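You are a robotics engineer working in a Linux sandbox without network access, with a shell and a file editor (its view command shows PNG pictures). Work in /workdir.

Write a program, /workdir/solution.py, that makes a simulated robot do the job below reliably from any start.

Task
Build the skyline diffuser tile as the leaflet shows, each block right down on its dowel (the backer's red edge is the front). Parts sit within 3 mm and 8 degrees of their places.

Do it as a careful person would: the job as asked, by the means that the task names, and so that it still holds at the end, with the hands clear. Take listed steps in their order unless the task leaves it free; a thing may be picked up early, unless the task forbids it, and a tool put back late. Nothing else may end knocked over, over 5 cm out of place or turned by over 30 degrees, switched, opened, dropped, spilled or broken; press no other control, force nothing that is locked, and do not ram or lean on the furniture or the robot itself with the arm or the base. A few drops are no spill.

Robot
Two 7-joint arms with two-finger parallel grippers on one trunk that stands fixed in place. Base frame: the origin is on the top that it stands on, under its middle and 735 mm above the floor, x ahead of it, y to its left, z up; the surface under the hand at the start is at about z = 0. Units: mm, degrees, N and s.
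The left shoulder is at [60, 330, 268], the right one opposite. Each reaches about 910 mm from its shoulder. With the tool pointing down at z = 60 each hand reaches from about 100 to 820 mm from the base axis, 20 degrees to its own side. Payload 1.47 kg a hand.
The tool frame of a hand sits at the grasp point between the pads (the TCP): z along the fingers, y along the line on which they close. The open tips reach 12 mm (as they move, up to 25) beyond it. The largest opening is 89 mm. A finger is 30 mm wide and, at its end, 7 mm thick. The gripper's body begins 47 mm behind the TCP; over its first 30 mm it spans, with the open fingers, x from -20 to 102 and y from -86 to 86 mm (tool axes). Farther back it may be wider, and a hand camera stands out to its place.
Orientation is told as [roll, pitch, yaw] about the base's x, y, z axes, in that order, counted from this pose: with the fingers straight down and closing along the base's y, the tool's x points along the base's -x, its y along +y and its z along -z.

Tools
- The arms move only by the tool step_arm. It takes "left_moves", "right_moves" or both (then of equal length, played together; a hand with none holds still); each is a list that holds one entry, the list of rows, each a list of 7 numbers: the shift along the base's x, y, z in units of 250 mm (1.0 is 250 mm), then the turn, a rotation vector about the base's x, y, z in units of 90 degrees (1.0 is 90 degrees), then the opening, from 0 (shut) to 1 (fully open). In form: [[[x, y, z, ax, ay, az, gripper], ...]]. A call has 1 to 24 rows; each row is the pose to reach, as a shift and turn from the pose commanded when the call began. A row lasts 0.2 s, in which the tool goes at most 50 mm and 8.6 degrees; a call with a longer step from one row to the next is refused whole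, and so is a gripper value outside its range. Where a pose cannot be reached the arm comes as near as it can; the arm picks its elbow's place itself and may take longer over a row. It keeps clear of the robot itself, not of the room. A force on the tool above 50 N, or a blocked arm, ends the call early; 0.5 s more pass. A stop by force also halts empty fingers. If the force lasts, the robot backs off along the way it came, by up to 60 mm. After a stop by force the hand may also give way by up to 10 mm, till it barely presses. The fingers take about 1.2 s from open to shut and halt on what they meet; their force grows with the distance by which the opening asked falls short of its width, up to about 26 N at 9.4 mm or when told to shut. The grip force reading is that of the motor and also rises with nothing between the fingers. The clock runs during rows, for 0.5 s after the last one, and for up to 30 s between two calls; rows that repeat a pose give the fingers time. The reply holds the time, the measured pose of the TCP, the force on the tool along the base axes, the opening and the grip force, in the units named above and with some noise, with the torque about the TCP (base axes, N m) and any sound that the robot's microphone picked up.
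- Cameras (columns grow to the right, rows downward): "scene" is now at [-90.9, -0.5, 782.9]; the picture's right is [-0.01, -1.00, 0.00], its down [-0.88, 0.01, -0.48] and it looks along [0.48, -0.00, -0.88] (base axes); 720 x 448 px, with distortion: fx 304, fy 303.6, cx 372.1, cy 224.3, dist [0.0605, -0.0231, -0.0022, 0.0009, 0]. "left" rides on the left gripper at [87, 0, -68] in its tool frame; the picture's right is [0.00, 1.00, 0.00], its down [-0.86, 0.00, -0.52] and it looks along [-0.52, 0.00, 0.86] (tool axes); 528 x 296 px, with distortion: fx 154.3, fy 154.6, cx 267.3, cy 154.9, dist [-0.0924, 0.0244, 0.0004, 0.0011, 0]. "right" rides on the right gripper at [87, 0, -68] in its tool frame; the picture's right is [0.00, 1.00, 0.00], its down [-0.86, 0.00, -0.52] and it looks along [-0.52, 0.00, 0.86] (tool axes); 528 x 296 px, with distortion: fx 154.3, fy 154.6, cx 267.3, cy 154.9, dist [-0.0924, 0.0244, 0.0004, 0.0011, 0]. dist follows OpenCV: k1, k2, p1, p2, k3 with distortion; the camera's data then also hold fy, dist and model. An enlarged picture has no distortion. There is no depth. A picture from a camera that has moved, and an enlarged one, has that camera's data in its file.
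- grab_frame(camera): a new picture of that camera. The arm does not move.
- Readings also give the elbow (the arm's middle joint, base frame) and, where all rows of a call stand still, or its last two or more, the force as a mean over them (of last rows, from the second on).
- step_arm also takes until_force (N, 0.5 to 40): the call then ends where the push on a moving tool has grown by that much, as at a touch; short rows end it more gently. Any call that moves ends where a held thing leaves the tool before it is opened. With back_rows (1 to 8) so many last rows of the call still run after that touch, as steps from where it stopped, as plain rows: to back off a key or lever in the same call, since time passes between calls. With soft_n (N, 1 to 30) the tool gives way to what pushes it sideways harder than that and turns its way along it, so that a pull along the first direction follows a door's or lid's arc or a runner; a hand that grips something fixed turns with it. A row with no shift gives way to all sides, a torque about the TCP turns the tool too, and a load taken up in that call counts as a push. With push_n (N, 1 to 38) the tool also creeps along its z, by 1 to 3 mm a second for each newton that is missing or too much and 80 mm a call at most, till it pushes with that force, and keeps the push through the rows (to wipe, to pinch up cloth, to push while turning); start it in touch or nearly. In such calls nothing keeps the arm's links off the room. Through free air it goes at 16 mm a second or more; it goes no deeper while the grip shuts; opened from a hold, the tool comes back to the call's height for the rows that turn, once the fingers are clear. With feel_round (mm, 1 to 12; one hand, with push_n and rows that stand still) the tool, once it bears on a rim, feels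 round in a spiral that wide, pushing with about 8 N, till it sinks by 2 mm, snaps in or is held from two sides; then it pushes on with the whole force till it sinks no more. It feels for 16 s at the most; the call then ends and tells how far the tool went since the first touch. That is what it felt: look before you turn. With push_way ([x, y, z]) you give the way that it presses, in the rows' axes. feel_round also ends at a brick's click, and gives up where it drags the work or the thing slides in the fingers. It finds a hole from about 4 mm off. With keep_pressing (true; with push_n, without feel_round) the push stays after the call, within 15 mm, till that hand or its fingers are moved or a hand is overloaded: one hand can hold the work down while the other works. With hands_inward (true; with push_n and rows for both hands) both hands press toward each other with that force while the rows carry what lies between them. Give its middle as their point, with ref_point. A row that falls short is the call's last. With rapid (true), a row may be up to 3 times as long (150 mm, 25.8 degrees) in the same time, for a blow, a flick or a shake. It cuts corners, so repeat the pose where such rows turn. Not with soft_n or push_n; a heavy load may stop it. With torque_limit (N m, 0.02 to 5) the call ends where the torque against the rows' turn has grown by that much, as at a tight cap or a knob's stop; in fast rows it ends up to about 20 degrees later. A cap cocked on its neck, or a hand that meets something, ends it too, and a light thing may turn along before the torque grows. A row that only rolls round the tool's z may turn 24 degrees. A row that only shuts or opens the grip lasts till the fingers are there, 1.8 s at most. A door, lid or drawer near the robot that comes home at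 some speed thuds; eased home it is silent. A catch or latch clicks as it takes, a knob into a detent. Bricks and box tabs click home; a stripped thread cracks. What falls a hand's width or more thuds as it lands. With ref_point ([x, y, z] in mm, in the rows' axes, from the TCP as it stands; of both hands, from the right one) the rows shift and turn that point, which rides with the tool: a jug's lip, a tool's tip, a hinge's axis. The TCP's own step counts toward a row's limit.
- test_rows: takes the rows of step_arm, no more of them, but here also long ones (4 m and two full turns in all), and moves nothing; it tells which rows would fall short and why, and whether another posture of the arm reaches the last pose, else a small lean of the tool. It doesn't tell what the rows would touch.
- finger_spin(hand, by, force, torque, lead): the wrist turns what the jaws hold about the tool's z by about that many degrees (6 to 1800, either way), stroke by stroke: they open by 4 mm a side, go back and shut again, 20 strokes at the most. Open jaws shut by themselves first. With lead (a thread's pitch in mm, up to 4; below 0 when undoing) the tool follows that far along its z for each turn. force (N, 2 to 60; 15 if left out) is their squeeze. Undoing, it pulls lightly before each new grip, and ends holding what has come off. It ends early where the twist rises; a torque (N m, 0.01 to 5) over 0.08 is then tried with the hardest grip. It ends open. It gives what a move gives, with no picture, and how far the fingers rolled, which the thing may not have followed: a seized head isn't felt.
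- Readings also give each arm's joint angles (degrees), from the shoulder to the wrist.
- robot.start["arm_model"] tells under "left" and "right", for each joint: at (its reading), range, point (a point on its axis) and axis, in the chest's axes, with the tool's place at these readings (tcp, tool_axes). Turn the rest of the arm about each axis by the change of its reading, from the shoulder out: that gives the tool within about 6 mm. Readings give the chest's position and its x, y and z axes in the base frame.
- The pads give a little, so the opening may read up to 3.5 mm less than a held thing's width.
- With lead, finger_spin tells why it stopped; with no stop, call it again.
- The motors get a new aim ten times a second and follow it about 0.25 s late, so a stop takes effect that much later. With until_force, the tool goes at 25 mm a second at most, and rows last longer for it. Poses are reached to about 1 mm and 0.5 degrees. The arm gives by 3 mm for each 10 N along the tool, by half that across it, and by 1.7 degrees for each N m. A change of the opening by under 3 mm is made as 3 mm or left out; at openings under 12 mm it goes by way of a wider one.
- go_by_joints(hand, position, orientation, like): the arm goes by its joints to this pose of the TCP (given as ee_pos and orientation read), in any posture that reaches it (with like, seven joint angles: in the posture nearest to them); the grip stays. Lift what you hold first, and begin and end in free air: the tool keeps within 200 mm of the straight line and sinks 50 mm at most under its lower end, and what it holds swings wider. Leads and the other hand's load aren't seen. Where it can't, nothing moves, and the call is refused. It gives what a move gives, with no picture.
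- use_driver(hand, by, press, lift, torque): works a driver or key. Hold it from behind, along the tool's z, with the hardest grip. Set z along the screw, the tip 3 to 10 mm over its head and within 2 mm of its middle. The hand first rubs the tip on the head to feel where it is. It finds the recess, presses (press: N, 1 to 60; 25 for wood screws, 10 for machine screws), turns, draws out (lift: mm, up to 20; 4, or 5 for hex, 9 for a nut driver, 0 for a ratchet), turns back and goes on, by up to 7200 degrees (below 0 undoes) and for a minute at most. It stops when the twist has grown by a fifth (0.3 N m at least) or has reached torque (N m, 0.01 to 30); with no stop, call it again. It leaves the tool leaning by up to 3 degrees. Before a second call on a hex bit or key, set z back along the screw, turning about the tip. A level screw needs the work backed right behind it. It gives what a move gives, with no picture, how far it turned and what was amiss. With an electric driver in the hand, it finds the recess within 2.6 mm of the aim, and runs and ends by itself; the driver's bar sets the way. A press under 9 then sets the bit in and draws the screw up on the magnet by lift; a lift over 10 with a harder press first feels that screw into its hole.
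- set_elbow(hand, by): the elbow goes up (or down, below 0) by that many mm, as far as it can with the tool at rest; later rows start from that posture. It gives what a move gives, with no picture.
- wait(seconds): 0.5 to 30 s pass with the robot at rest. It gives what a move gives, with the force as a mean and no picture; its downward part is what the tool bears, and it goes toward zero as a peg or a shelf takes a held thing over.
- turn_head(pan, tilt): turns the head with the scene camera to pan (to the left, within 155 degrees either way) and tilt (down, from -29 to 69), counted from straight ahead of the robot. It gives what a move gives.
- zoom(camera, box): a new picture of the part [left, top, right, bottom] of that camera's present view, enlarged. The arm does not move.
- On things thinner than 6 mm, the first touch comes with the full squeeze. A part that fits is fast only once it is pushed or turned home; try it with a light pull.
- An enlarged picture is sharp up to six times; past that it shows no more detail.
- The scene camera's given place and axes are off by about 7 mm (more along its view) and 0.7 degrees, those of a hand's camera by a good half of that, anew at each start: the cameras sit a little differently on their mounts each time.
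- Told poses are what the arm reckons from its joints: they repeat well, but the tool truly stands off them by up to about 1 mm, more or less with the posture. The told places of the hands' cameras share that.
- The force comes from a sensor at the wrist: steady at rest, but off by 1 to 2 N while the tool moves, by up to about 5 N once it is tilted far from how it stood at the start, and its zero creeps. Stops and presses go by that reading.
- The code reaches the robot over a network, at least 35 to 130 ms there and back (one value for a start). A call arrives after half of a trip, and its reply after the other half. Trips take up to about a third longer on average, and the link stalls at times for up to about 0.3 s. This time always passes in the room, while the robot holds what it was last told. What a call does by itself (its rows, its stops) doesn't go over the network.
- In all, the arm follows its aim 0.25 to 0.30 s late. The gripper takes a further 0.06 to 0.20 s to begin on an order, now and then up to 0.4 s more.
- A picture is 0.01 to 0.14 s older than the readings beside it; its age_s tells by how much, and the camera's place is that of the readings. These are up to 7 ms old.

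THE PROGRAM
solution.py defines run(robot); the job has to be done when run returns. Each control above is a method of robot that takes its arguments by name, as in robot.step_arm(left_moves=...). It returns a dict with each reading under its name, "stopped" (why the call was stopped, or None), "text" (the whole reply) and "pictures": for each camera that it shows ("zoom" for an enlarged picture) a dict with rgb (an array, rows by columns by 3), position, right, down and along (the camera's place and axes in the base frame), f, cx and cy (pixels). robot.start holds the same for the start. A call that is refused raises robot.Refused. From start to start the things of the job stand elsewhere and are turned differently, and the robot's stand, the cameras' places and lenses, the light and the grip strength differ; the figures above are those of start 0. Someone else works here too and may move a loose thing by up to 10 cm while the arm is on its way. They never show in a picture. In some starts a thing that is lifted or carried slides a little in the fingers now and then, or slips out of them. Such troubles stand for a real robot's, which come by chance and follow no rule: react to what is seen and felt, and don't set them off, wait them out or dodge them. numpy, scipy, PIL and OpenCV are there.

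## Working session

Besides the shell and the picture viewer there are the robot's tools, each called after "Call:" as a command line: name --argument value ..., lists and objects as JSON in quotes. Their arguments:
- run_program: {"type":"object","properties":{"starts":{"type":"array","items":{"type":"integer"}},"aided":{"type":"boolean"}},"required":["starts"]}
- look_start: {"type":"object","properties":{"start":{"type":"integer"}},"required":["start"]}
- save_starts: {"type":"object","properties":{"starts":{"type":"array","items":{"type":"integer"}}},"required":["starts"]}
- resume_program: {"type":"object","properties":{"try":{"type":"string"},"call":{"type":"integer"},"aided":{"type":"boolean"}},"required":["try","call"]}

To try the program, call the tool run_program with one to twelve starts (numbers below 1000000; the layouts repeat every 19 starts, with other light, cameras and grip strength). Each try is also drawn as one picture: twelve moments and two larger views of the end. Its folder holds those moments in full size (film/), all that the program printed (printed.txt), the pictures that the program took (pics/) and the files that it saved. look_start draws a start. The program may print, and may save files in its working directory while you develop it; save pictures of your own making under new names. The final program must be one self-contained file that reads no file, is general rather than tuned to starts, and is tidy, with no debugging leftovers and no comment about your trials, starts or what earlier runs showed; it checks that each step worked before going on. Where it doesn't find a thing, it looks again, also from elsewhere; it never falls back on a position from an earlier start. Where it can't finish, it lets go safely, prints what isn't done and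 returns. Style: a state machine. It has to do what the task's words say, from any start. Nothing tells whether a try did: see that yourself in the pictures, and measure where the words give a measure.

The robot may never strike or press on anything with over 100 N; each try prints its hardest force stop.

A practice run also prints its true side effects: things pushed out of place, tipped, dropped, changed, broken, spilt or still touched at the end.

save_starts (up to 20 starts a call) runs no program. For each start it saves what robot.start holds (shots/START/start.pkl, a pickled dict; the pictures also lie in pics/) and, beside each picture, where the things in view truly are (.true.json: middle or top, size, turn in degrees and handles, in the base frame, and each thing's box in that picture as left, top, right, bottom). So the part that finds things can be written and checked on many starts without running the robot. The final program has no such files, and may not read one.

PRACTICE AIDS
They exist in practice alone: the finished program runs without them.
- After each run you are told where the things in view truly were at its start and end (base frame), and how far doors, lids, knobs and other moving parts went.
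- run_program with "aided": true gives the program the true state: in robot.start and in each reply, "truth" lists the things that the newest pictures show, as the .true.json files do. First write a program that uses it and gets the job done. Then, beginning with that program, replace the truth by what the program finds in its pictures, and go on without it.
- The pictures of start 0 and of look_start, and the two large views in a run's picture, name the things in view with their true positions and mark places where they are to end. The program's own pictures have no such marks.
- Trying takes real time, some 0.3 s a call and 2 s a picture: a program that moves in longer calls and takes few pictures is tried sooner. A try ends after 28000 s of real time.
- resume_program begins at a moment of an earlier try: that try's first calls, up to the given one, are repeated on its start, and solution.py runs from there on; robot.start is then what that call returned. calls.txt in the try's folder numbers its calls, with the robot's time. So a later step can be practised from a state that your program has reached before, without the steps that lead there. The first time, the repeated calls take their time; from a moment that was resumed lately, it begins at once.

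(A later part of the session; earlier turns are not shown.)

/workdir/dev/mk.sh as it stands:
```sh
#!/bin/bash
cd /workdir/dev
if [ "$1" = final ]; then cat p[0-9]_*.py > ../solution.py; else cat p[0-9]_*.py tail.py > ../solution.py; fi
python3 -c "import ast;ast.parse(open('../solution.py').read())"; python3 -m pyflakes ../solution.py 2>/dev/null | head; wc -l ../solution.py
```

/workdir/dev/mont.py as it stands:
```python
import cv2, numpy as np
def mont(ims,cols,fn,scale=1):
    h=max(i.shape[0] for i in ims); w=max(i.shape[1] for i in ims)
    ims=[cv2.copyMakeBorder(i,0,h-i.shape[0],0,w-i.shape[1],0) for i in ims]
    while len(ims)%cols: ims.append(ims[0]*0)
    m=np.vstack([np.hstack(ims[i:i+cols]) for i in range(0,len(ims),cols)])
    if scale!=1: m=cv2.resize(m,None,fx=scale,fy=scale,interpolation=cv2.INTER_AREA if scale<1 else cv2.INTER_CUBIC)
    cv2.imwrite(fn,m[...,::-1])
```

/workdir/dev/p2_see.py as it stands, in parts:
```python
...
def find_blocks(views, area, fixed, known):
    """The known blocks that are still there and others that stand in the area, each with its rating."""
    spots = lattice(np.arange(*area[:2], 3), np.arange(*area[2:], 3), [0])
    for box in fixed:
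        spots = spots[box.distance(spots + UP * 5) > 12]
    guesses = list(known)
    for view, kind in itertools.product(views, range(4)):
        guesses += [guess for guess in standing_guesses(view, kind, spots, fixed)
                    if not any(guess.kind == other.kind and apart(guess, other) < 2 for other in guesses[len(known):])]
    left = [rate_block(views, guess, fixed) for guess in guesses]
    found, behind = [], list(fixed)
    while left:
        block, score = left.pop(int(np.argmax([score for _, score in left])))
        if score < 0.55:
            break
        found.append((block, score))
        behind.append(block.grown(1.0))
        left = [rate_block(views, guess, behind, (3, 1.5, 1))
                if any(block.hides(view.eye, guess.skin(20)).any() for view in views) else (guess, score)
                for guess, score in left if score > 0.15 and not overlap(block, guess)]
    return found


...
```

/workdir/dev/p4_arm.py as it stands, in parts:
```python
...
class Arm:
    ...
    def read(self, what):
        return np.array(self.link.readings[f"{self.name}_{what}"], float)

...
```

```bash
cd /workdir/dev && cat p7_*.py tail.py
```

```text
# ---------------------------------------------------------------- the job

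class State(enum.Enum):
    FIND_BACKER = enum.auto()
    CALIBRATE = enum.auto()
    READ_PLAN = enum.auto()
    SURVEY = enum.auto()
    SEARCH = enum.auto()
    CHOOSE = enum.auto()
    APPROACH = enum.auto()
    GRIP = enum.auto()
    CARRY = enum.auto()
    REROUTE = enum.auto()
    AIM = enum.auto()
    SEAT = enum.auto()
    SET_DOWN = enum.auto()
    RELEASE = enum.auto()
    DRAG = enum.auto()
    LOST = enum.auto()
    INSPECT = enum.auto()
    GIVE_UP = enum.auto()
    DONE = enum.auto()


class Job:
    """Each state is the method of its name, which returns the next state."""

    def __init__(self, robot):
        self.link = Link(robot)
        self.arms = [Arm(self.link, "left"), Arm(self.link, "right")]
        self.bench = Bench(self.arms)
        self.planner = Planner(self.bench, self.arms)
        self.scene_error = np.zeros(6)
        self.clue = np.array([130.0, 0.0, 0.0])  # where a missing block is looked for first
        self.unfound = 0  # blocks that the last search did not find
        self.move = None  # the move under way
        self.held = None  # its block in the tool frame
        self.down = None  # the tool pose at which that block is right down
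        self.tries = collections.Counter()
        self.problem = "there were too many setbacks"

    def run(self):
        state = State.FIND_BACKER
        for _ in range(500):
            state = getattr(self, state.name.lower())()
            if state is State.DONE:
                return
        self.give_up()

    # ---- helpers

    def stop(self, problem):
        self.problem = problem
        return State.GIVE_UP

    def may_try(self, what, times):
        self.tries[what] += 1
        return self.tries[what] <= times

    def go(self, arm, pose, twist=0):
        """Take one hand to a pose high over the table while the other is parked; tells whether it got there."""
        if pose is not arm.home and not self.park(self.arms[arm is self.arms[0]]):
            return False
        if arm.pose.p[2] < LOOK_Z - 60:
            arm.move(arm.commanded.at_height(LOOK_Z))
        joints = arm.read("joint angles")
        direct = abs(joints[4] - twist) < 90 and self.planner.swings_clear(arm, joints, arm.posture(pose, twist))
        return (direct or pose is arm.home or self.park(arm)) and arm.travel(pose, twist)

    def park(self, *arms):
        return all([arm.is_at(arm.home) or self.go(arm, arm.home) for arm in arms or self.arms])

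    def scene_picture(self, points):
        return self.link.zoom("scene", camera_pose(self.link.start["pictures"]["scene"]), points)

    def looks(self, point, headings, distance, corners):
        """Views by the hands' cameras of what lies between the corners, along each heading that can be had."""
        for heading in headings:
            lookout = self.planner.lookout(point, heading, distance)
            if lookout and self.go(*lookout):
                yield lookout[0].view(corners)

    def pictures_of_the_middle(self):
        yield self.scene_picture(lattice((100, 520), (-300, 300), (0,)))
        for x, y, arm in itertools.product((330, 420), (0, 120), self.arms):
            if self.go(arm, tool_down(x, arm.side * y, LOOK_Z, 30 * arm.side)):
                yield arm.picture(area_corners(area_round(arm.pose.p, 220), 0))

    def views_behind_the_backer(self):
        middle = self.bench.backer.pose.p
        self.park()
        scene = View(self.scene_picture(middle + lattice((130, 380), (-380, 320), (0, 200))), self.scene_error)
        yield scene
        plans = [leaflet_at(*guess).pose @ PLAN_MIDDLE for guess in leaflet_guesses(scene, self.bench.backer)[:1]]
        for plan in [*plans, *(middle + lattice([210], (-200, 0, 200), [50]))]:
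            yield from self.looks(plan, (20, -20), 130, plan + lattice((-110, 110), (-200, 280), (-50, 100)))

    def examine(self, block):
        """Look at the ends of a fallen block to see which of them has the hole."""
        for end in sorted((1, -1), key=lambda end: -end * block.pose.R[2, 2]):
            axis = end * block.pose.R[:, 2]
            heading = np.degrees(np.arctan2(-axis[1], -axis[0]))
            for view in self.looks(block.pose.p, heading + np.array([0, 35, -35]), 120 + 200 * np.hypot(*axis[:2]),
                                   block.grown(25).corners):
                behind = [box for box in self.bench.fixed + self.bench.loose if box is not block]
                turned = right_way_round(view, rate_block([view], block, behind, (3, 2, 1), (2, 2, 1, 1, 1, 2))[0], behind)
                if turned:
                    flipped = turned.pose.R[:, 2] @ block.pose.R[:, 2] < 0
                    return block.nudged(0, 0, 0, 0, 180 * flipped, 0)
        return block

    def give_up_grip(self):
        """Note that this grip did not work out, and take the hand back up."""
        move, arm = self.move, self.move.arm
        self.planner.failures.append(move)
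        if arm.pose.p[2] < move.way_in[1].p[2] - 3:
            arm.move(*[pose for pose in move.way_in[2::-1] if pose.p[2] > arm.pose.p[2]], step=12.0)
        return State.APPROACH

    # ---- states: getting to know the table

    def find_backer(self):
        if not self.park():
            return self.stop("the hands could not be moved out of the way")
        self.bench.backer = next(filter(None, map(find_backer, self.pictures_of_the_middle())), None)
        return State.CALIBRATE if self.bench.backer else self.stop("the backer was not found")

    def calibrate(self):
        """Each hand looks at the backer from several sides, which tells how its camera sits."""
        bench = self.bench
        for arm in self.arms:
            pictures = []
            for yaw, aside, z in ((0, 50, 180), (0, -50, 180), (90, 50, 240), (90, -50, 180), (180, 0, 180)):
                spot = Pose.level(*bench.backer.pose.p, arm.side * yaw) @ [40, aside, 0]
                pose = tool_down(*spot[:2], z, arm.side * yaw)
                if arm.travel(pose) if pictures else self.go(arm, pose):
                    pictures.append(arm.picture(bench.backer.grown((20, 20, 0)).corners))
            backer, error, support = calibrate(pictures, bench.backer, 12, 4) if len(pictures) > 2 else (None, None, 0)
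            if support < 0.75:
                return (State.FIND_BACKER if self.may_try("calibrate", 2) else
                        self.stop(f"the {arm.name} hand's camera does not make out the backer"))
            bench.backer, arm.backer, arm.mount_error = backer, backer, error
        self.park()
        picture = self.scene_picture(bench.backer.grown((120, 160, 0)).corners)
        _, error, support = calibrate([picture], bench.backer, 0.01, 7)
        self.scene_error = error * (support > 0.6)
        return State.READ_PLAN

    def read_plan(self):
        for view in self.views_behind_the_backer():
            found = read_leaflet(view, self.bench.backer)
            if found:
                self.bench.leaflet, self.bench.plan = found
                return State.SURVEY
        return self.stop("the leaflet could not be read")

    def survey(self):
        """Find the loose blocks with the scene camera, half of the table at a time."""
        self.park()
        for area in ((0, 640, -50, 540), (0, 640, -540, 50)):
            near, far = sorted(area[2:], key=abs)
            points = [[0, near, 0], [0, 0.75 * far, 0], [620, far, 100], [620, near, 100]]
            self.bench.update([View(self.scene_picture(points), self.scene_error)], area)
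        return State.CHOOSE

    def search(self):
        """Look at one place after another from several sides till no block is missing."""
        bench = self.bench
        for place in bench.search_places(self.clue):
            area = area_round(place, 135)
            views = list(self.looks(place, 45 + 20 * self.tries["search"] + np.arange(0, 360, 90), 190,
                                    area_corners(area_round(place, 120), 80)))
            if len(views) > 1:
                bench.update(views, area)
                for block in bench.add_fallen(views, area):
                    bench.loose[bench.loose.index(block)] = self.examine(block)
            if not bench.missing():
                break
        bench.dropped.clear()
        self.unfound = bench.missing()
        return State.CHOOSE

    def choose(self):
        bench, kind = self.bench, self.bench.step
        if kind is None:
            return State.INSPECT
        self.unfound = min(self.unfound, bench.missing())
        if bench.missing() > self.unfound:
            return State.SEARCH
        if not bench.of_kind(kind):
            return State.SEARCH if self.may_try("search", 2) else self.stop(f"a {KINDS[kind]} block was not found")
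        move = self.planner.next_move(self.move and self.move.arm)
        if move:
            self.move = move
            bench.take(move.block)
            bench.loose.append(move.block)
            return State.APPROACH if move.grasp else State.DRAG
        if not self.may_try("search", 3):
            return self.stop(f"the hands cannot get at a {KINDS[kind]} block")
        self.planner.failures.clear()
        self.clue = bench.of_kind(kind)[0].pose.p
        bench.loose = [block for block in bench.loose if block.kind != kind]
        return State.SEARCH

    # ---- states: moving a block

    def approach(self):
        """Go over the block and look at it and its neighbours anew."""
        bench, move, arm = self.bench, self.move, self.move.arm
        if not self.go(arm, move.way_in[0], move.twist):
            self.planner.failures.append(move)
            return State.CHOOSE
        self.clue = move.block.pose.p
        view = arm.view(area_corners(area_round(self.clue, 105), 60))
        found = bench.update([view], area_round(self.clue, 125))
        block = next((block for block in found if block.kind == move.block.kind and overlap(block, move.block)), None)
        if block is None:
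            self.planner.failures.append(move)
            bench.loose = [other for other in bench.loose if other is not move.block]
            return State.CHOOSE
        turned = abs(block.pose.R[2, 2]) > 0.8 and right_way_round(view, block, bench.obstacles(block)) or block
        bench.loose[bench.loose.index(block)] = turned
        goals = bench.seats(block.kind) if bench.cell_under(move.goal) else [move.goal]
        again = self.planner.move(turned, goals, like=move)
        if again is None:
            self.planner.failures.append(move)
            return State.CHOOSE
        bench.loose[bench.loose.index(turned)] = again.block
        self.move = again
        return State.GRIP

    def grip(self):
        """Come down round the block, see that it is still there, and shut the fingers on it."""
        bench, move, arm = self.bench, self.move, self.move.arm
        _, over, near, tool = move.way_in
        if not arm.can_follow([over, near, tool, *move.route, move.goal.pose @ move.grasp.pose]):
            self.planner.failures.append(move)
            return State.CHOOSE
        arm.opening = move.grasp.opening
        if not (arm.move(over) and arm.move(near, tool, step=5.0, until_force=6)):
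            return self.give_up_grip()
        view = arm.view(move.block.grown(15).corners)
        block, support = fit_box([view], move.block, (4, 2, 1), LEVEL, bench.obstacles(move.block))
        if support < 0.42 or np.linalg.norm(block.pose.p - move.block.pose.p) > 5:
            return self.give_up_grip()
        arm.set_opening(0)
        bench.take(move.block)
        if not arm.holds_block:
            arm.set_opening(move.grasp.opening)
            return self.give_up_grip()
        self.held = squared(block.carried(arm.pose.inverse))
        self.tries["seat"] = self.tries["reroute"] = 0
        return State.CARRY

    def carry(self):
        move, arm = self.move, self.move.arm
        end = move.goal.pose @ self.held.pose.inverse
        route = self.planner.route(arm, arm.read("joint angles"), self.held, arm.commanded, end, self.bench.obstacles())
        arrived = arm.move(arm.commanded.shifted(UP * 10), step=5.0) and arm.move(*route or move.route)
        if not arm.holds_block:
            return State.LOST
        return State.AIM if arrived else State.REROUTE

    def reroute(self):
        """The held block cannot go where it was meant to: choose open table for it instead."""
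        bench, arm = self.bench, self.move.arm
        block, obstacles = self.held.carried(arm.pose), bench.obstacles()
        for lying in (False, True) if self.may_try("reroute", 4) else ():
            goals = [goal for spot in bench.free_spots(block, lying=lying) for goal in quarter_turns(spot)]
            found = self.planner.best_goal(arm, arm.read("joint angles"), self.held, arm.commanded, goals, obstacles)
            if found:
                self.move = replace(self.move, goal=found[0], route=found[1])
                return State.CARRY
        return self.stop("there is no way to a place for the block in the hand")

    def aim(self):
        """Hold the block just over what lies below, and see how it sits in the hand and over the tile."""
        bench, move, arm = self.bench, self.move, self.move.arm
        goal, cell = move.goal.pose, bench.cell_under(move.goal)
        tops = [block.top for block in bench.placed.values() if apart(block, move.goal) < 60]
        rise = UP * (max([DOWEL_TOP_Z, *tops]) + 12 - move.goal.bottom)
        if cell:
            arm.feel_down((goal @ self.held.pose.inverse).p[2] + rise[2], step=5.0)
        if not arm.holds_block:
            return State.LOST
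        block = self.held.carried(arm.pose)
        view = arm.view(np.vstack([block.grown(12).corners, area_corners(area_round(goal.p, 55), 20)]))
        block = fit_held(view, block)
        self.held = block.carried(arm.pose.inverse)
        if cell:
            view.covers.append(block.grown(1.5))
            tile, share = fit_tile(view, arm.backer, [seated(arm.backer, at, bench.plan[at]) for at in bench.placed])
            goal = (tile if share > 0.5 else arm.backer).pose @ bench.backer.pose.inverse @ goal
        tool = goal @ self.held.pose.inverse
        over = tool.at_height(max(tool.p[2] + rise[2], arm.commanded.p[2]))
        if np.linalg.norm(turn_between(arm.pose.R, tool.R)) > 0.6:
            arm.move(over)
        foot = [0, 0, 10 - self.held.half[2]]
        self.down = Pose(goal @ foot - arm.pose.R @ (self.held.pose @ foot), arm.commanded.R)
        arm.move(self.down.at_height(over.p[2] - 3))
        return State.SEAT if cell else State.SET_DOWN

    def seat(self):
        """Lower the block till it is right down; where it catches, let it give way or move it off the catch."""
        arm, floor, nudge = self.move.arm, self.down.p[2], np.zeros(3)
        for _ in range(6):
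            free = arm.feel_down(floor - 5)
            caught = arm.pose.p[2] - floor
            if free or not arm.holds_block:
                break
            if caught < 1.5:
                return State.RELEASE
            catch = arm.press(9 if caught > 8 else 16, self.held.carried(arm.pose).bottom)
            height = arm.pose.p[2] - floor
            if arm.holds_block and height < (2 if caught > 8 else 4):
                return State.RELEASE
            if height > caught - 3:
                nudge -= 0.9 * unit(catch)
                if np.linalg.norm(nudge) > 2 or not arm.back_off(13):
                    break
                arm.move(self.down.shifted(nudge).at_height(arm.pose.p[2]))
        if not arm.holds_block:
            return State.LOST
        arm.back_off(max(self.move.route[-1].p[2] - arm.pose.p[2], 13))
        return State.CARRY if self.may_try("seat", 2) else State.REROUTE

    def set_down(self):
        arm = self.move.arm
        arm.feel_down(self.down.p[2] - 10, step=4.0)
        if not arm.holds_block:
            return State.LOST
        if arm.pose.p[2] < self.down.p[2] + 22 or self.tries["reroute"] > 2:
            return State.RELEASE
        self.bench.taken_spots.append(self.move.goal)
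        return State.REROUTE

    def release(self):
        arm = self.move.arm
        arm.set_opening(RELEASE_OPENING)
        if arm.read("gripper_width") < SIDE + 3:
            return self.stop("the fingers do not open")
        self.held = None
        self.bench.add(self.move.goal)
        if not arm.back_off(35):
            return self.stop("the hand does not come away from a block")
        return State.CHOOSE

    def drag(self):
        """Touch the block from above with shut fingers and draw it along under a light push."""
        move, arm = self.move, self.move.arm
        (look, over, near, tool), end = move.way_in, move.route[-1]
        self.planner.failures.append(move)
        if not (self.go(arm, look, move.twist) and arm.can_follow([over, near, tool, end])):
            return State.CHOOSE
        if not self.may_try("drag", 8):
            return self.stop(f"a {KINDS[move.block.kind]} block cannot be drawn clear")
        arm.set_opening(0)
        if arm.move(over) and not arm.feel_down(tool.p[2] - 8) and arm.pose.p[2] < tool.p[2] + 12:
            z = arm.pose.p[2] - 2
            arm.move(tool.at_height(z), end.at_height(z), step=10.0, until_force=20)
        arm.back_off(20)
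        self.bench.take(move.block)
        return State.LOST

    def lost(self):
        """The block has left the hand; it will be looked for under where the hand is."""
        bench, arm, kind = self.bench, self.move.arm, self.move.block.kind
        bench.dropped[kind] = bench.known(kind) + 1
        self.held, self.clue = None, arm.pose.p
        arm.set_opening(RELEASE_OPENING)
        arm.back_off(35)
        return State.CHOOSE

    # ---- states: the end

    def inspect(self):
        """Look at the full tile; what seems amiss is looked at from other sides before it is done anew."""
        bench, doubtful = self.bench, CELLS
        tile = bench.backer.grown((0, 0, max(LENGTHS))).corners.clip([-np.inf, -np.inf, 0])
        for headings, distance in (((45, 135, 225), 70), ((0, 90, 180, 270), 120)):
            views = list(self.looks(bench.backer.pose.p, headings, distance, tile))
            doubtful = [cell for cell in doubtful if not views or not bench.looks_set(views, cell)]
            if not doubtful:
                if not self.park():
                    return self.stop("a hand is not back at its rest")
                print("The tile is built: all sixteen blocks are down on their dowels.")
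                return State.DONE
        if not views or not self.may_try("inspect", 2):
            return self.stop(f"the blocks at (row, column) {doubtful} are not seen to be right down")
        self.clue = bench.placed[doubtful[0]].pose.p
        for cell in doubtful:
            del bench.placed[cell]
        return State.CHOOSE

    def give_up(self):
        """Put down what is in the hand, take the hands away and tell what is left to do."""
        if self.held:
            arm = self.move.arm
            arm.feel_down(arm.pose.p[2] - self.held.carried(arm.pose).bottom - 5, step=4.0)
            arm.set_opening(RELEASE_OPENING)
            arm.back_off(35)
        self.park()
        left = [f"{len(self.bench.open_cells(kind))} {name}" for kind, name in enumerate(KINDS)
                if self.bench.plan and self.bench.open_cells(kind)]
        print(f"Not finished: {self.problem}. Blocks still to set: "
              f"{', '.join(left) or ('none' if self.bench.plan else 'all')}.")
        return State.DONE


def run(robot):
    Job(robot).run()


# ======== DEV ONLY
import pickle, time, traceback
np.set_printoptions(suppress=True, precision=1, linewidth=200)
LOG = []; TRACE = []; say = print
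INJECT = {}; STRESS = True; FORCE_DRAG = True
def print(*a):
    TRACE.append(' '.join(map(str, a)))
    if str(a[0]).startswith(('Not', 'Trace', 'The tile')): say(*a)
def _wrap():
    global run, fit_tile, fit_held, find_fallen, right_way_round
    def state(name):
        f = getattr(Job, name)
        def g(self):
            t = time.process_time(); LOG.append(dict(t='state', name=name, call=N[0]))
            if name == 'carry':
                C[0] += 1
                if C[0] in INJECT:
                    a, m = self.move.arm, self.move; part = INJECT[C[0]]
                    a.move(m.route[0]); a.move(m.route[0].toward(m.route[-1], part).shifted(np.array([7., 9, 0])))
                    a.set_opening(50); a.set_opening(0); print('   INJECTED', a.pose.p)
            r = f(self); extra = ''; m = self.move; rd = self.link.readings
            if name in ('choose', 'approach', 'reroute') and m: extra = f'{m.arm.name}{m.twist or ""} k{m.block.kind} {m.block.pose.p} up{m.block.pose.R[2,2]:.1f} tilt{np.degrees(np.arccos(min(1,-m.tool.R[2,2]))):.0f} g{m.grasp.cost if m.grasp else -1:.1f} c{m.cost:.1f} -> {self.bench.cell_under(m.goal) or m.goal.pose.p}'
            if name in ('survey', 'approach', 'search'): extra += f' miss{[self.bench.missing(k) for k in range(4)]}'
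            if name == 'calibrate': extra = ' '.join(f'{a.backer.pose.p[:2]} {a.backer.pose.yaw:.2f} {a.mount_error}' for a in self.arms if a.backer) + f' scene {self.scene_error}'
            if name == 'read_plan' and self.bench.plan: extra = ''.join('BGOP'[k] for k in self.bench.plan.values()) + f' {self.bench.leaflet.pose.p}'
            if name == 'aim' and self.held:
                d = m.grasp.pose @ self.held.pose; extra = f'held {d.p} {turn_between(np.eye(3), d.R)}'
            if name in ('seat', 'set_down') and self.held:
                a = m.arm; extra = f'off {a.pose.p - self.down.p}'
            if name not in ('carry', 'release', 'grip') or r.name not in ('AIM', 'CHOOSE', 'CARRY') or (name, r.name) == ('grip', 'CHOOSE'): print(f'{N[0]} t{rd["time"]:.0f} cpu{time.process_time()-t:.1f} {name}->{r.name} {extra} {INFO or ""}'[:900])
            if r.name in ('LOST', 'REROUTE', 'DRAG') or (name, r.name) in (('grip', 'APPROACH'), ('approach', 'CHOOSE'), ('seat', 'CARRY'), ('inspect', 'CHOOSE'), ('grip', 'CHOOSE')): EV.append(f'{N[0]}:{name[:3]}>{r.name.lower()[:3]}')
            INFO.clear()
            return r
        setattr(Job, name, g)
    for s in State:
        if s is not State.DONE: state(s.name.lower())
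    N = [0]; C = [0]; INFO = []; EV = []
    ft, fh, ff, rw = fit_tile, fit_held, find_fallen, right_way_round
    def fit_tile(view, backer, placed):
        r = ft(view, backer, placed); INFO.append(f'tile{(r[0].pose.p-backer.pose.p)[:2]} {r[0].pose.yaw-backer.pose.yaw:.2f} s{r[1]:.2f}'); return r
    def find_fallen(views, kind, known, area):
        r = ff(views, kind, known, area); INFO.append(f'fallen k{kind} n{len(views)} ' + (f'{r.pose.p} ax{r.pose.R[:,2]}' if r else 'none')); return r
    def right_way_round(view, block, behind):
        r = rw(view, block, behind)
        if r is not block: INFO.append('end unseen' if r is None else 'FLIPPED')
        return r
    nm = Planner.next_move; D = [0]
    def next_move(P, busy):
        fallen = [b for b in P.bench.loose if not b.upright]
        n = sum(k <= C[0] for k in INJECT)
        if FORCE_DRAG and fallen and D[0] < n:
            D[0] = n; m = P.drag(fallen[0])
            if m: return m
        return nm(P, busy)
    Planner.next_move = next_move
    pr = Arm.press
    def press(a, f, z):
        j = J[0]; before = a.pose.p - j.down.p; r = pr(a, f, z); INFO.append(f'{before}>{a.pose.p - j.down.p} c{r[:2]}'); return r
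    Arm.press = press
    class Spy:
        def __init__(s, robot): s.r = robot; s.start = robot.start; s.Refused = robot.Refused
        def __getattr__(s, name):
            def f(**kw):
                N[0] += 1
                try: r = getattr(s.r, name)(**kw)
                except s.Refused as e:
                    print('   REFUSED', name, str(e)[:160]); raise
                if r.get('stopped') and 'until_force' not in kw: print('   STOP', name, r['stopped'])
                if name == 'test_rows' and 'short' in r['text']: print('   ', r['text'][:200])
                e = dict(t=name, call=N[0], kw=kw, r={k: v for k, v in r.items() if k != 'pictures'})
                if name == 'zoom':
                    p = dict(r['pictures']['zoom']); p.pop('rgb'); e['pic'] = p
                    e['state'] = pickle.dumps(dict(loose=[(b.kind, b.pose.p, b.pose.R) for b in J[0].bench.loose], placed=list(J[0].bench.placed), held=J[0].held and (J[0].held.kind, J[0].held.pose.p, J[0].held.pose.R), me={a.name: a.mount_error for a in J[0].arms}, se=J[0].scene_error, rd={k: v for k, v in J[0].link.readings.items() if k not in ('pictures', 'arm_model')}, backer=J[0].bench.backer and (*J[0].bench.backer.pose.p[:2], J[0].bench.backer.pose.yaw), leaflet=J[0].bench.leaflet and (J[0].bench.leaflet.pose.p, J[0].bench.leaflet.pose.R)))
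                LOG.append(e)
                return r
            return f
    J = []
    def run(robot):
        t = time.time()
        if STRESS:
            rng = np.random.default_rng(int(abs(robot.start['pictures']['scene']['position'][0] * 1000)))
            for k in (rng.integers(1, 5), rng.integers(8, 12), rng.integers(14, 18), rng.integers(20, 24)): INJECT[int(k)] = rng.uniform(.55, 1.0)
        try:
            J.append(Job(Spy(robot))); J[0].run()
        except Exception: print(traceback.format_exc()[-900:])
        pickle.dump(LOG, open('log.pkl', 'wb'))
        open('trace.txt', 'w').write('\n'.join(TRACE) + '\n')
        say('placed', len(J[0].bench.placed), 'real', round(time.time() - t), 'cpu', round(time.process_time()), ' '.join(EV)[:400])
_wrap()
```

```bash
cd /workdir/dev && python3 - <<'E'
s=open('p2_see.py').read()
old="""        block, score = left.pop(int(np.argmax([score for _, score in left])))
        if score < 0.55:
            break
"""
new="""        merits = [score + 0.1 * (not block.upright) for block, score in left]  # a lying block can pass for standing
        block, score = left.pop(int(np.argmax(merits)))
        if score < 0.55:
            continue
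"""
assert old in s
open('p2_see.py','w').write(s.replace(old,new))
E
./mk.sh; head -30 t6.py; echo ------; head -40 t12.py; echo -----; head -30 t13.py; nproc
```

```text
1939 ../solution.py
from lib import *
class R: pass
import sys
for lay in map(int,sys.argv[1:]):
    r=R(); r.start=pickle.load(open(f'../shots/{lay}/start.pkl','rb')); link=Link(r); arms=[Arm(link,'left'),Arm(link,'right')]
    T=truth(lay); C=np.mean([t.pose.p for t in T],0); b=Bench(arms); P=Planner(b,arms)
    b.backer=backer_at(C[0]+10,C[1],-6.5); b.leaflet=leaflet_at(C[0]+190,C[1]-20,-4,30); b.plan=PLAN; b.loose=T
    out=[]; t0=time.time(); m=None; n=0; hs=[]
    while b.step is not None and n<24:
        n+=1; m=P.next_move(m and m.arm)
        if not m:
            t=[t for t in b.loose if t.kind==b.step][0]; out.append(f'FAIL{t.kind}{t.pose.p[:2]}'); b.loose.remove(t); c=b.open_cells(t.kind)[0]; b.placed[c]=seated(b.backer,c,t.kind); continue
        b.take(m.block); c=b.cell_under(m.goal); b.add(m.goal); hs.append(int(m.route[0].p[2]-m.tool.p[2]))
        if m.cost>12 or not c: out.append(f'{m.arm.name[0]}{m.twist or ""}k{m.block.kind}{m.block.pose.p[:2].round()} c{m.cost:.1f} tilt{np.degrees(np.arccos(-m.tool.R[2,2])):.0f}'+('' if c else f' ASIDE{m.goal.pose.p[:2].round()}'))
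    print(lay,round(time.time()-t0),out,hs if lay<2 else '',flush=True)
------
from lib import *
class R: pass
import sys
for seed in range(int(sys.argv[1]),int(sys.argv[2])):
    rng=np.random.default_rng(seed); lay=seed%19
    r=R(); r.start=pickle.load(open(f'../shots/{lay}/start.pkl','rb')); link=Link(r); arms=[Arm(link,'left'),Arm(link,'right')]
    T=truth(lay); C=np.mean([t.pose.p for t in T],0); b=Bench(arms); P=Planner(b,arms)
    bx,by={9:(239,11),10:(339,-89)}.get(lay,(339,11))
    b.backer=backer_at(bx,by,-6.5); b.leaflet=leaflet_at(bx+170,by-40,-4,30); b.plan=PLAN; b.loose=list(T)
    k=seed%4; n=4*k+rng.integers(0,4)
    order=sorted(T,key=lambda t:(t.kind,rng.random()))
    for t in order[:n]: b.loose.remove(t); c=b.open_cells(t.kind)[0]; b.placed[c]=seated(b.backer,c,t.kind)
    t=order[n]; b.loose.remove(t)
    for _ in range(999):
        p=t.pose.p[:2]+(b.backer.pose.p[:2]-t.pose.p[:2])*rng.random()+rng.normal(size=2)*60
        ud=k<2 and rng.random()<.3
        f=Box.block(k,Pose.level(*p,LENGTHS[k]/2 if ud else SIDE/2,rng.random()*360).nudged([0,0,0,0,180 if ud else 90,0]))
        if min(o.distance(f.skin(8)).min() for o in b.fixed+b.loose)>.5 and b.backer.distance(f.skin(8)).min()>3: break
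    if len(sys.argv)>3: print(f.kind,f.pose.p,f.pose.R[:,2],[(x.kind,*x.pose.p[:2].round().tolist()) for x in b.loose],flush=True)
    b.loose.append(f); out=[]; t0=time.time(); m=None
    while b.step==k and len(out)<12:
        m=P.next_move(m and m.arm)
        if not m: out.append('FAIL'); break
        b.take(m.block); c=b.cell_under(m.goal); b.add(m.goal)
        if len(sys.argv)>3: print("  ",round(time.time()-t0),m.block.kind,m.block.pose.p,m.goal.pose.p,round(m.cost),flush=True)
        if not c: out.append(f'{m.arm.name[0]}{m.twist or ""}k{m.block.kind} {m.block.pose.R[2,2]:.0f}>{m.goal.pose.R[2,2]:.0f} c{m.cost:.0f}')
    print(seed,lay,'k',k,n,f.pose.p[:2].round(),round(time.time()-t0),out,flush=True)
-----
from lib import *
class R: pass
import sys
# blocks lying right beside a nearly full tile
for seed in range(int(sys.argv[1]),int(sys.argv[2])):
    rng=np.random.default_rng(seed); lay=seed%19
    r=R(); r.start=pickle.load(open(f'../shots/{lay}/start.pkl','rb')); link=Link(r); arms=[Arm(link,'left'),Arm(link,'right')]
    run=f'018_start{114+lay}' if lay<12 else None
    if not run: continue
    s=[s for s in shots(run) if s.state=='survey'][0]
    T=truth(lay); b=Bench(arms); P=Planner(b,arms); b.backer,b.leaflet,b.plan,b.loose=s.backer,s.leaflet,PLAN,list(T)
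    k=2+seed%2; n=4*k+rng.integers(1,4)
    order=sorted(T,key=lambda t:(t.kind,rng.random()))
    for t in order[:n]: b.loose.remove(t); c=b.open_cells(t.kind)[0]; b.placed[c]=seated(b.backer,c,t.kind)
    t=order[n]; b.loose.remove(t)
    for _ in range(9999):
        p=b.backer.pose.p[:2]+rng.uniform(-160,160,2)
        f=Box.block(k,Pose.level(*p,SIDE/2,rng.random()*360).nudged([0,0,0,0,90,0]))
        if min(o.distance(f.skin(8)).min() for o in b.fixed+b.loose)>.5 and 3<b.backer.distance(f.skin(8)).min()<25: break
    b.loose.append(f); out=[]; t0=time.time(); m=None
    while b.step==k and len(out)<12:
        m=P.next_move(m and m.arm)
        if not m: out.append('FAIL'); break
        b.take(m.block); c=b.cell_under(m.goal); b.add(m.goal)
        if not m.grasp: out.append(f'DRAG{(m.goal.pose.p-m.block.pose.p)[:2].round()}'); P.failures.append(m)
        elif not c: out.append(f'{m.arm.name[0]}{m.twist or ""}k{m.block.kind} {m.block.pose.R[2,2]:.0f}>{m.goal.pose.R[2,2]:.0f}')
    print(seed,lay,'k',k,n,(f.pose.p-b.backer.pose.p)[:2].round(),f.pose.R[:2,2].round(1),round(time.time()-t0),out,flush=True)
2
```

```bash
cd /workdir/dev && cat lib.py | head -40; (timeout 550 python3 t6.py 0 2 4 6 8 10 12 14 16 18 > /tmp/a.txt 2>&1 &) ; timeout 550 python3 t6.py 1 3 5 7 9 11 13 15 17 > /tmp/b.txt 2>&1; sleep 15; cat /tmp/a.txt /tmp/b.txt
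```

```text
import os,glob,pickle,json,time
D=os.path.dirname(os.path.abspath(__file__))
exec(''.join(open(f).read() for f in sorted(glob.glob(D+'/p[0-9]_*.py'))))
from mont import mont
np.set_printoptions(suppress=True,precision=2,linewidth=180)
def truth(start):
    T=json.load(open(f'{D}/../shots/{start%19}/pics/000_scene.true.json'))['things']
    return [Box.block(int(round(t['size'][2]/25.4))-1,Pose.level(*t['centre'][:2],t['size'][2]/2,t['yaw'])) for t in T]
def draw(im,view,box,col=(255,0,0),k=1):
    c=((view.project(box.corners)+.5)*k-.5)*16
    for i in range(8):
        for b in (1,2,4):
            if not i&b: cv2.line(im,tuple(c[i].astype(int)),tuple(c[i|b].astype(int)),col,1,cv2.LINE_AA,4)
class Shot: pass
def shots(run):
    """the zooms of a run with the program's state at the time"""
    L=pickle.load(open(f'{D}/../runs/{run}/log.pkl','rb')); F=sorted(glob.glob(f'{D}/../runs/{run}/pics/*_zoom.png')); out=[]; st=''; n=0
    for e in L:
        if e['t']=='state': st=e['name']
        if e['t']!='zoom': continue
        s=Shot(); s.state=st; s.call=e['call']; s.cam=e['kw']['camera']; s.file=F[n]; n+=1
        s.pic=dict(e['pic'],rgb=cv2.imread(s.file)[...,::-1].copy()); z=pickle.loads(e['state']); s.z=z; s.truth=e['r'].get('truth')
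        s.loose=[Box.block(k,Pose(p,R)) for k,p,R in z['loose']]; s.placed=z['placed']
        s.held=z['held'] and Box.block(z['held'][0],Pose(*z['held'][1:])); s.backer=z['backer'] and backer_at(*z['backer']); s.leaflet=z['leaflet'] and Box(Pose(*z['leaflet']),SHEET)
        if s.cam=='scene': s.err=z['se']; s.covers=[]
        else:
            s.err=z['me'][s.cam]; s.tool=Pose(np.array(z['rd'][s.cam+'_ee_pos']),turn('xyz',z['rd'][s.cam+'_orientation'])@DOWN)
            s.covers=[p.carried(s.tool).grown(1.0) for p in fingers(z['rd'][s.cam+'_gripper_width'])]
        s.view=lambda s=s:View(s.pic,s.err,s.covers); out.append(s)
    return out
PLAN=dict(zip(CELLS,['BGOP'.index(c) for c in 'OBPGPGOBBOGPGPBO']))
0 23 ['lk2[357. 267.] c0.8 tilt0 ASIDE[370. 413.]'] [53, 53, 53, 20, 66, 65, 65, 65, 91, 78, 79, 118, 105, 104, 130, 104, 104]
2 25 ['lk1[427. 170.] c16.7 tilt30'] 
4 26 [] 
6 18 [] 
8 51 ['rk2[ 217. -351.] c13.6 tilt30'] 
10 17 ['lk0[378.  98.] c15.1 tilt30', 'rk0[ 386. -273.] c25.0 tilt45 ASIDE[ 370. -256.]', 'lk1[ 115. -241.] c12.5 tilt15'] 
12 29 [] 
14 30 [] 
16 15 [] 
1 29 ['rk2[ 195. -341.] c13.0 tilt30'] [53, 53, 53, 66, 65, 65, 65, 78, 79, 79, 79, 105, 104, 104, 104, 130]
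3 36 [] 
5 13 [] 
7 15 [] 
9 55 ['lk0[293. 167.] c25.2 tilt45 ASIDE[245. 174.]', 'rk1[  22. -185.] c12.6 tilt30', 'rk2[ 245. -342.] c12.5 tilt15'] 
11 21 ['rk2[ 215. -352.] c13.2 tilt15'] 
13 13 [] 
15 18 [] 
17 30 [] 
```

```bash
cd /workdir/dev && sed -i 's/FORCE_DRAG = True/FORCE_DRAG = False/' tail.py && ./mk.sh && (nohup python3 t12.py 0 24 > /tmp/t12.txt 2>&1 &)
```

```text
1939 ../solution.py
```

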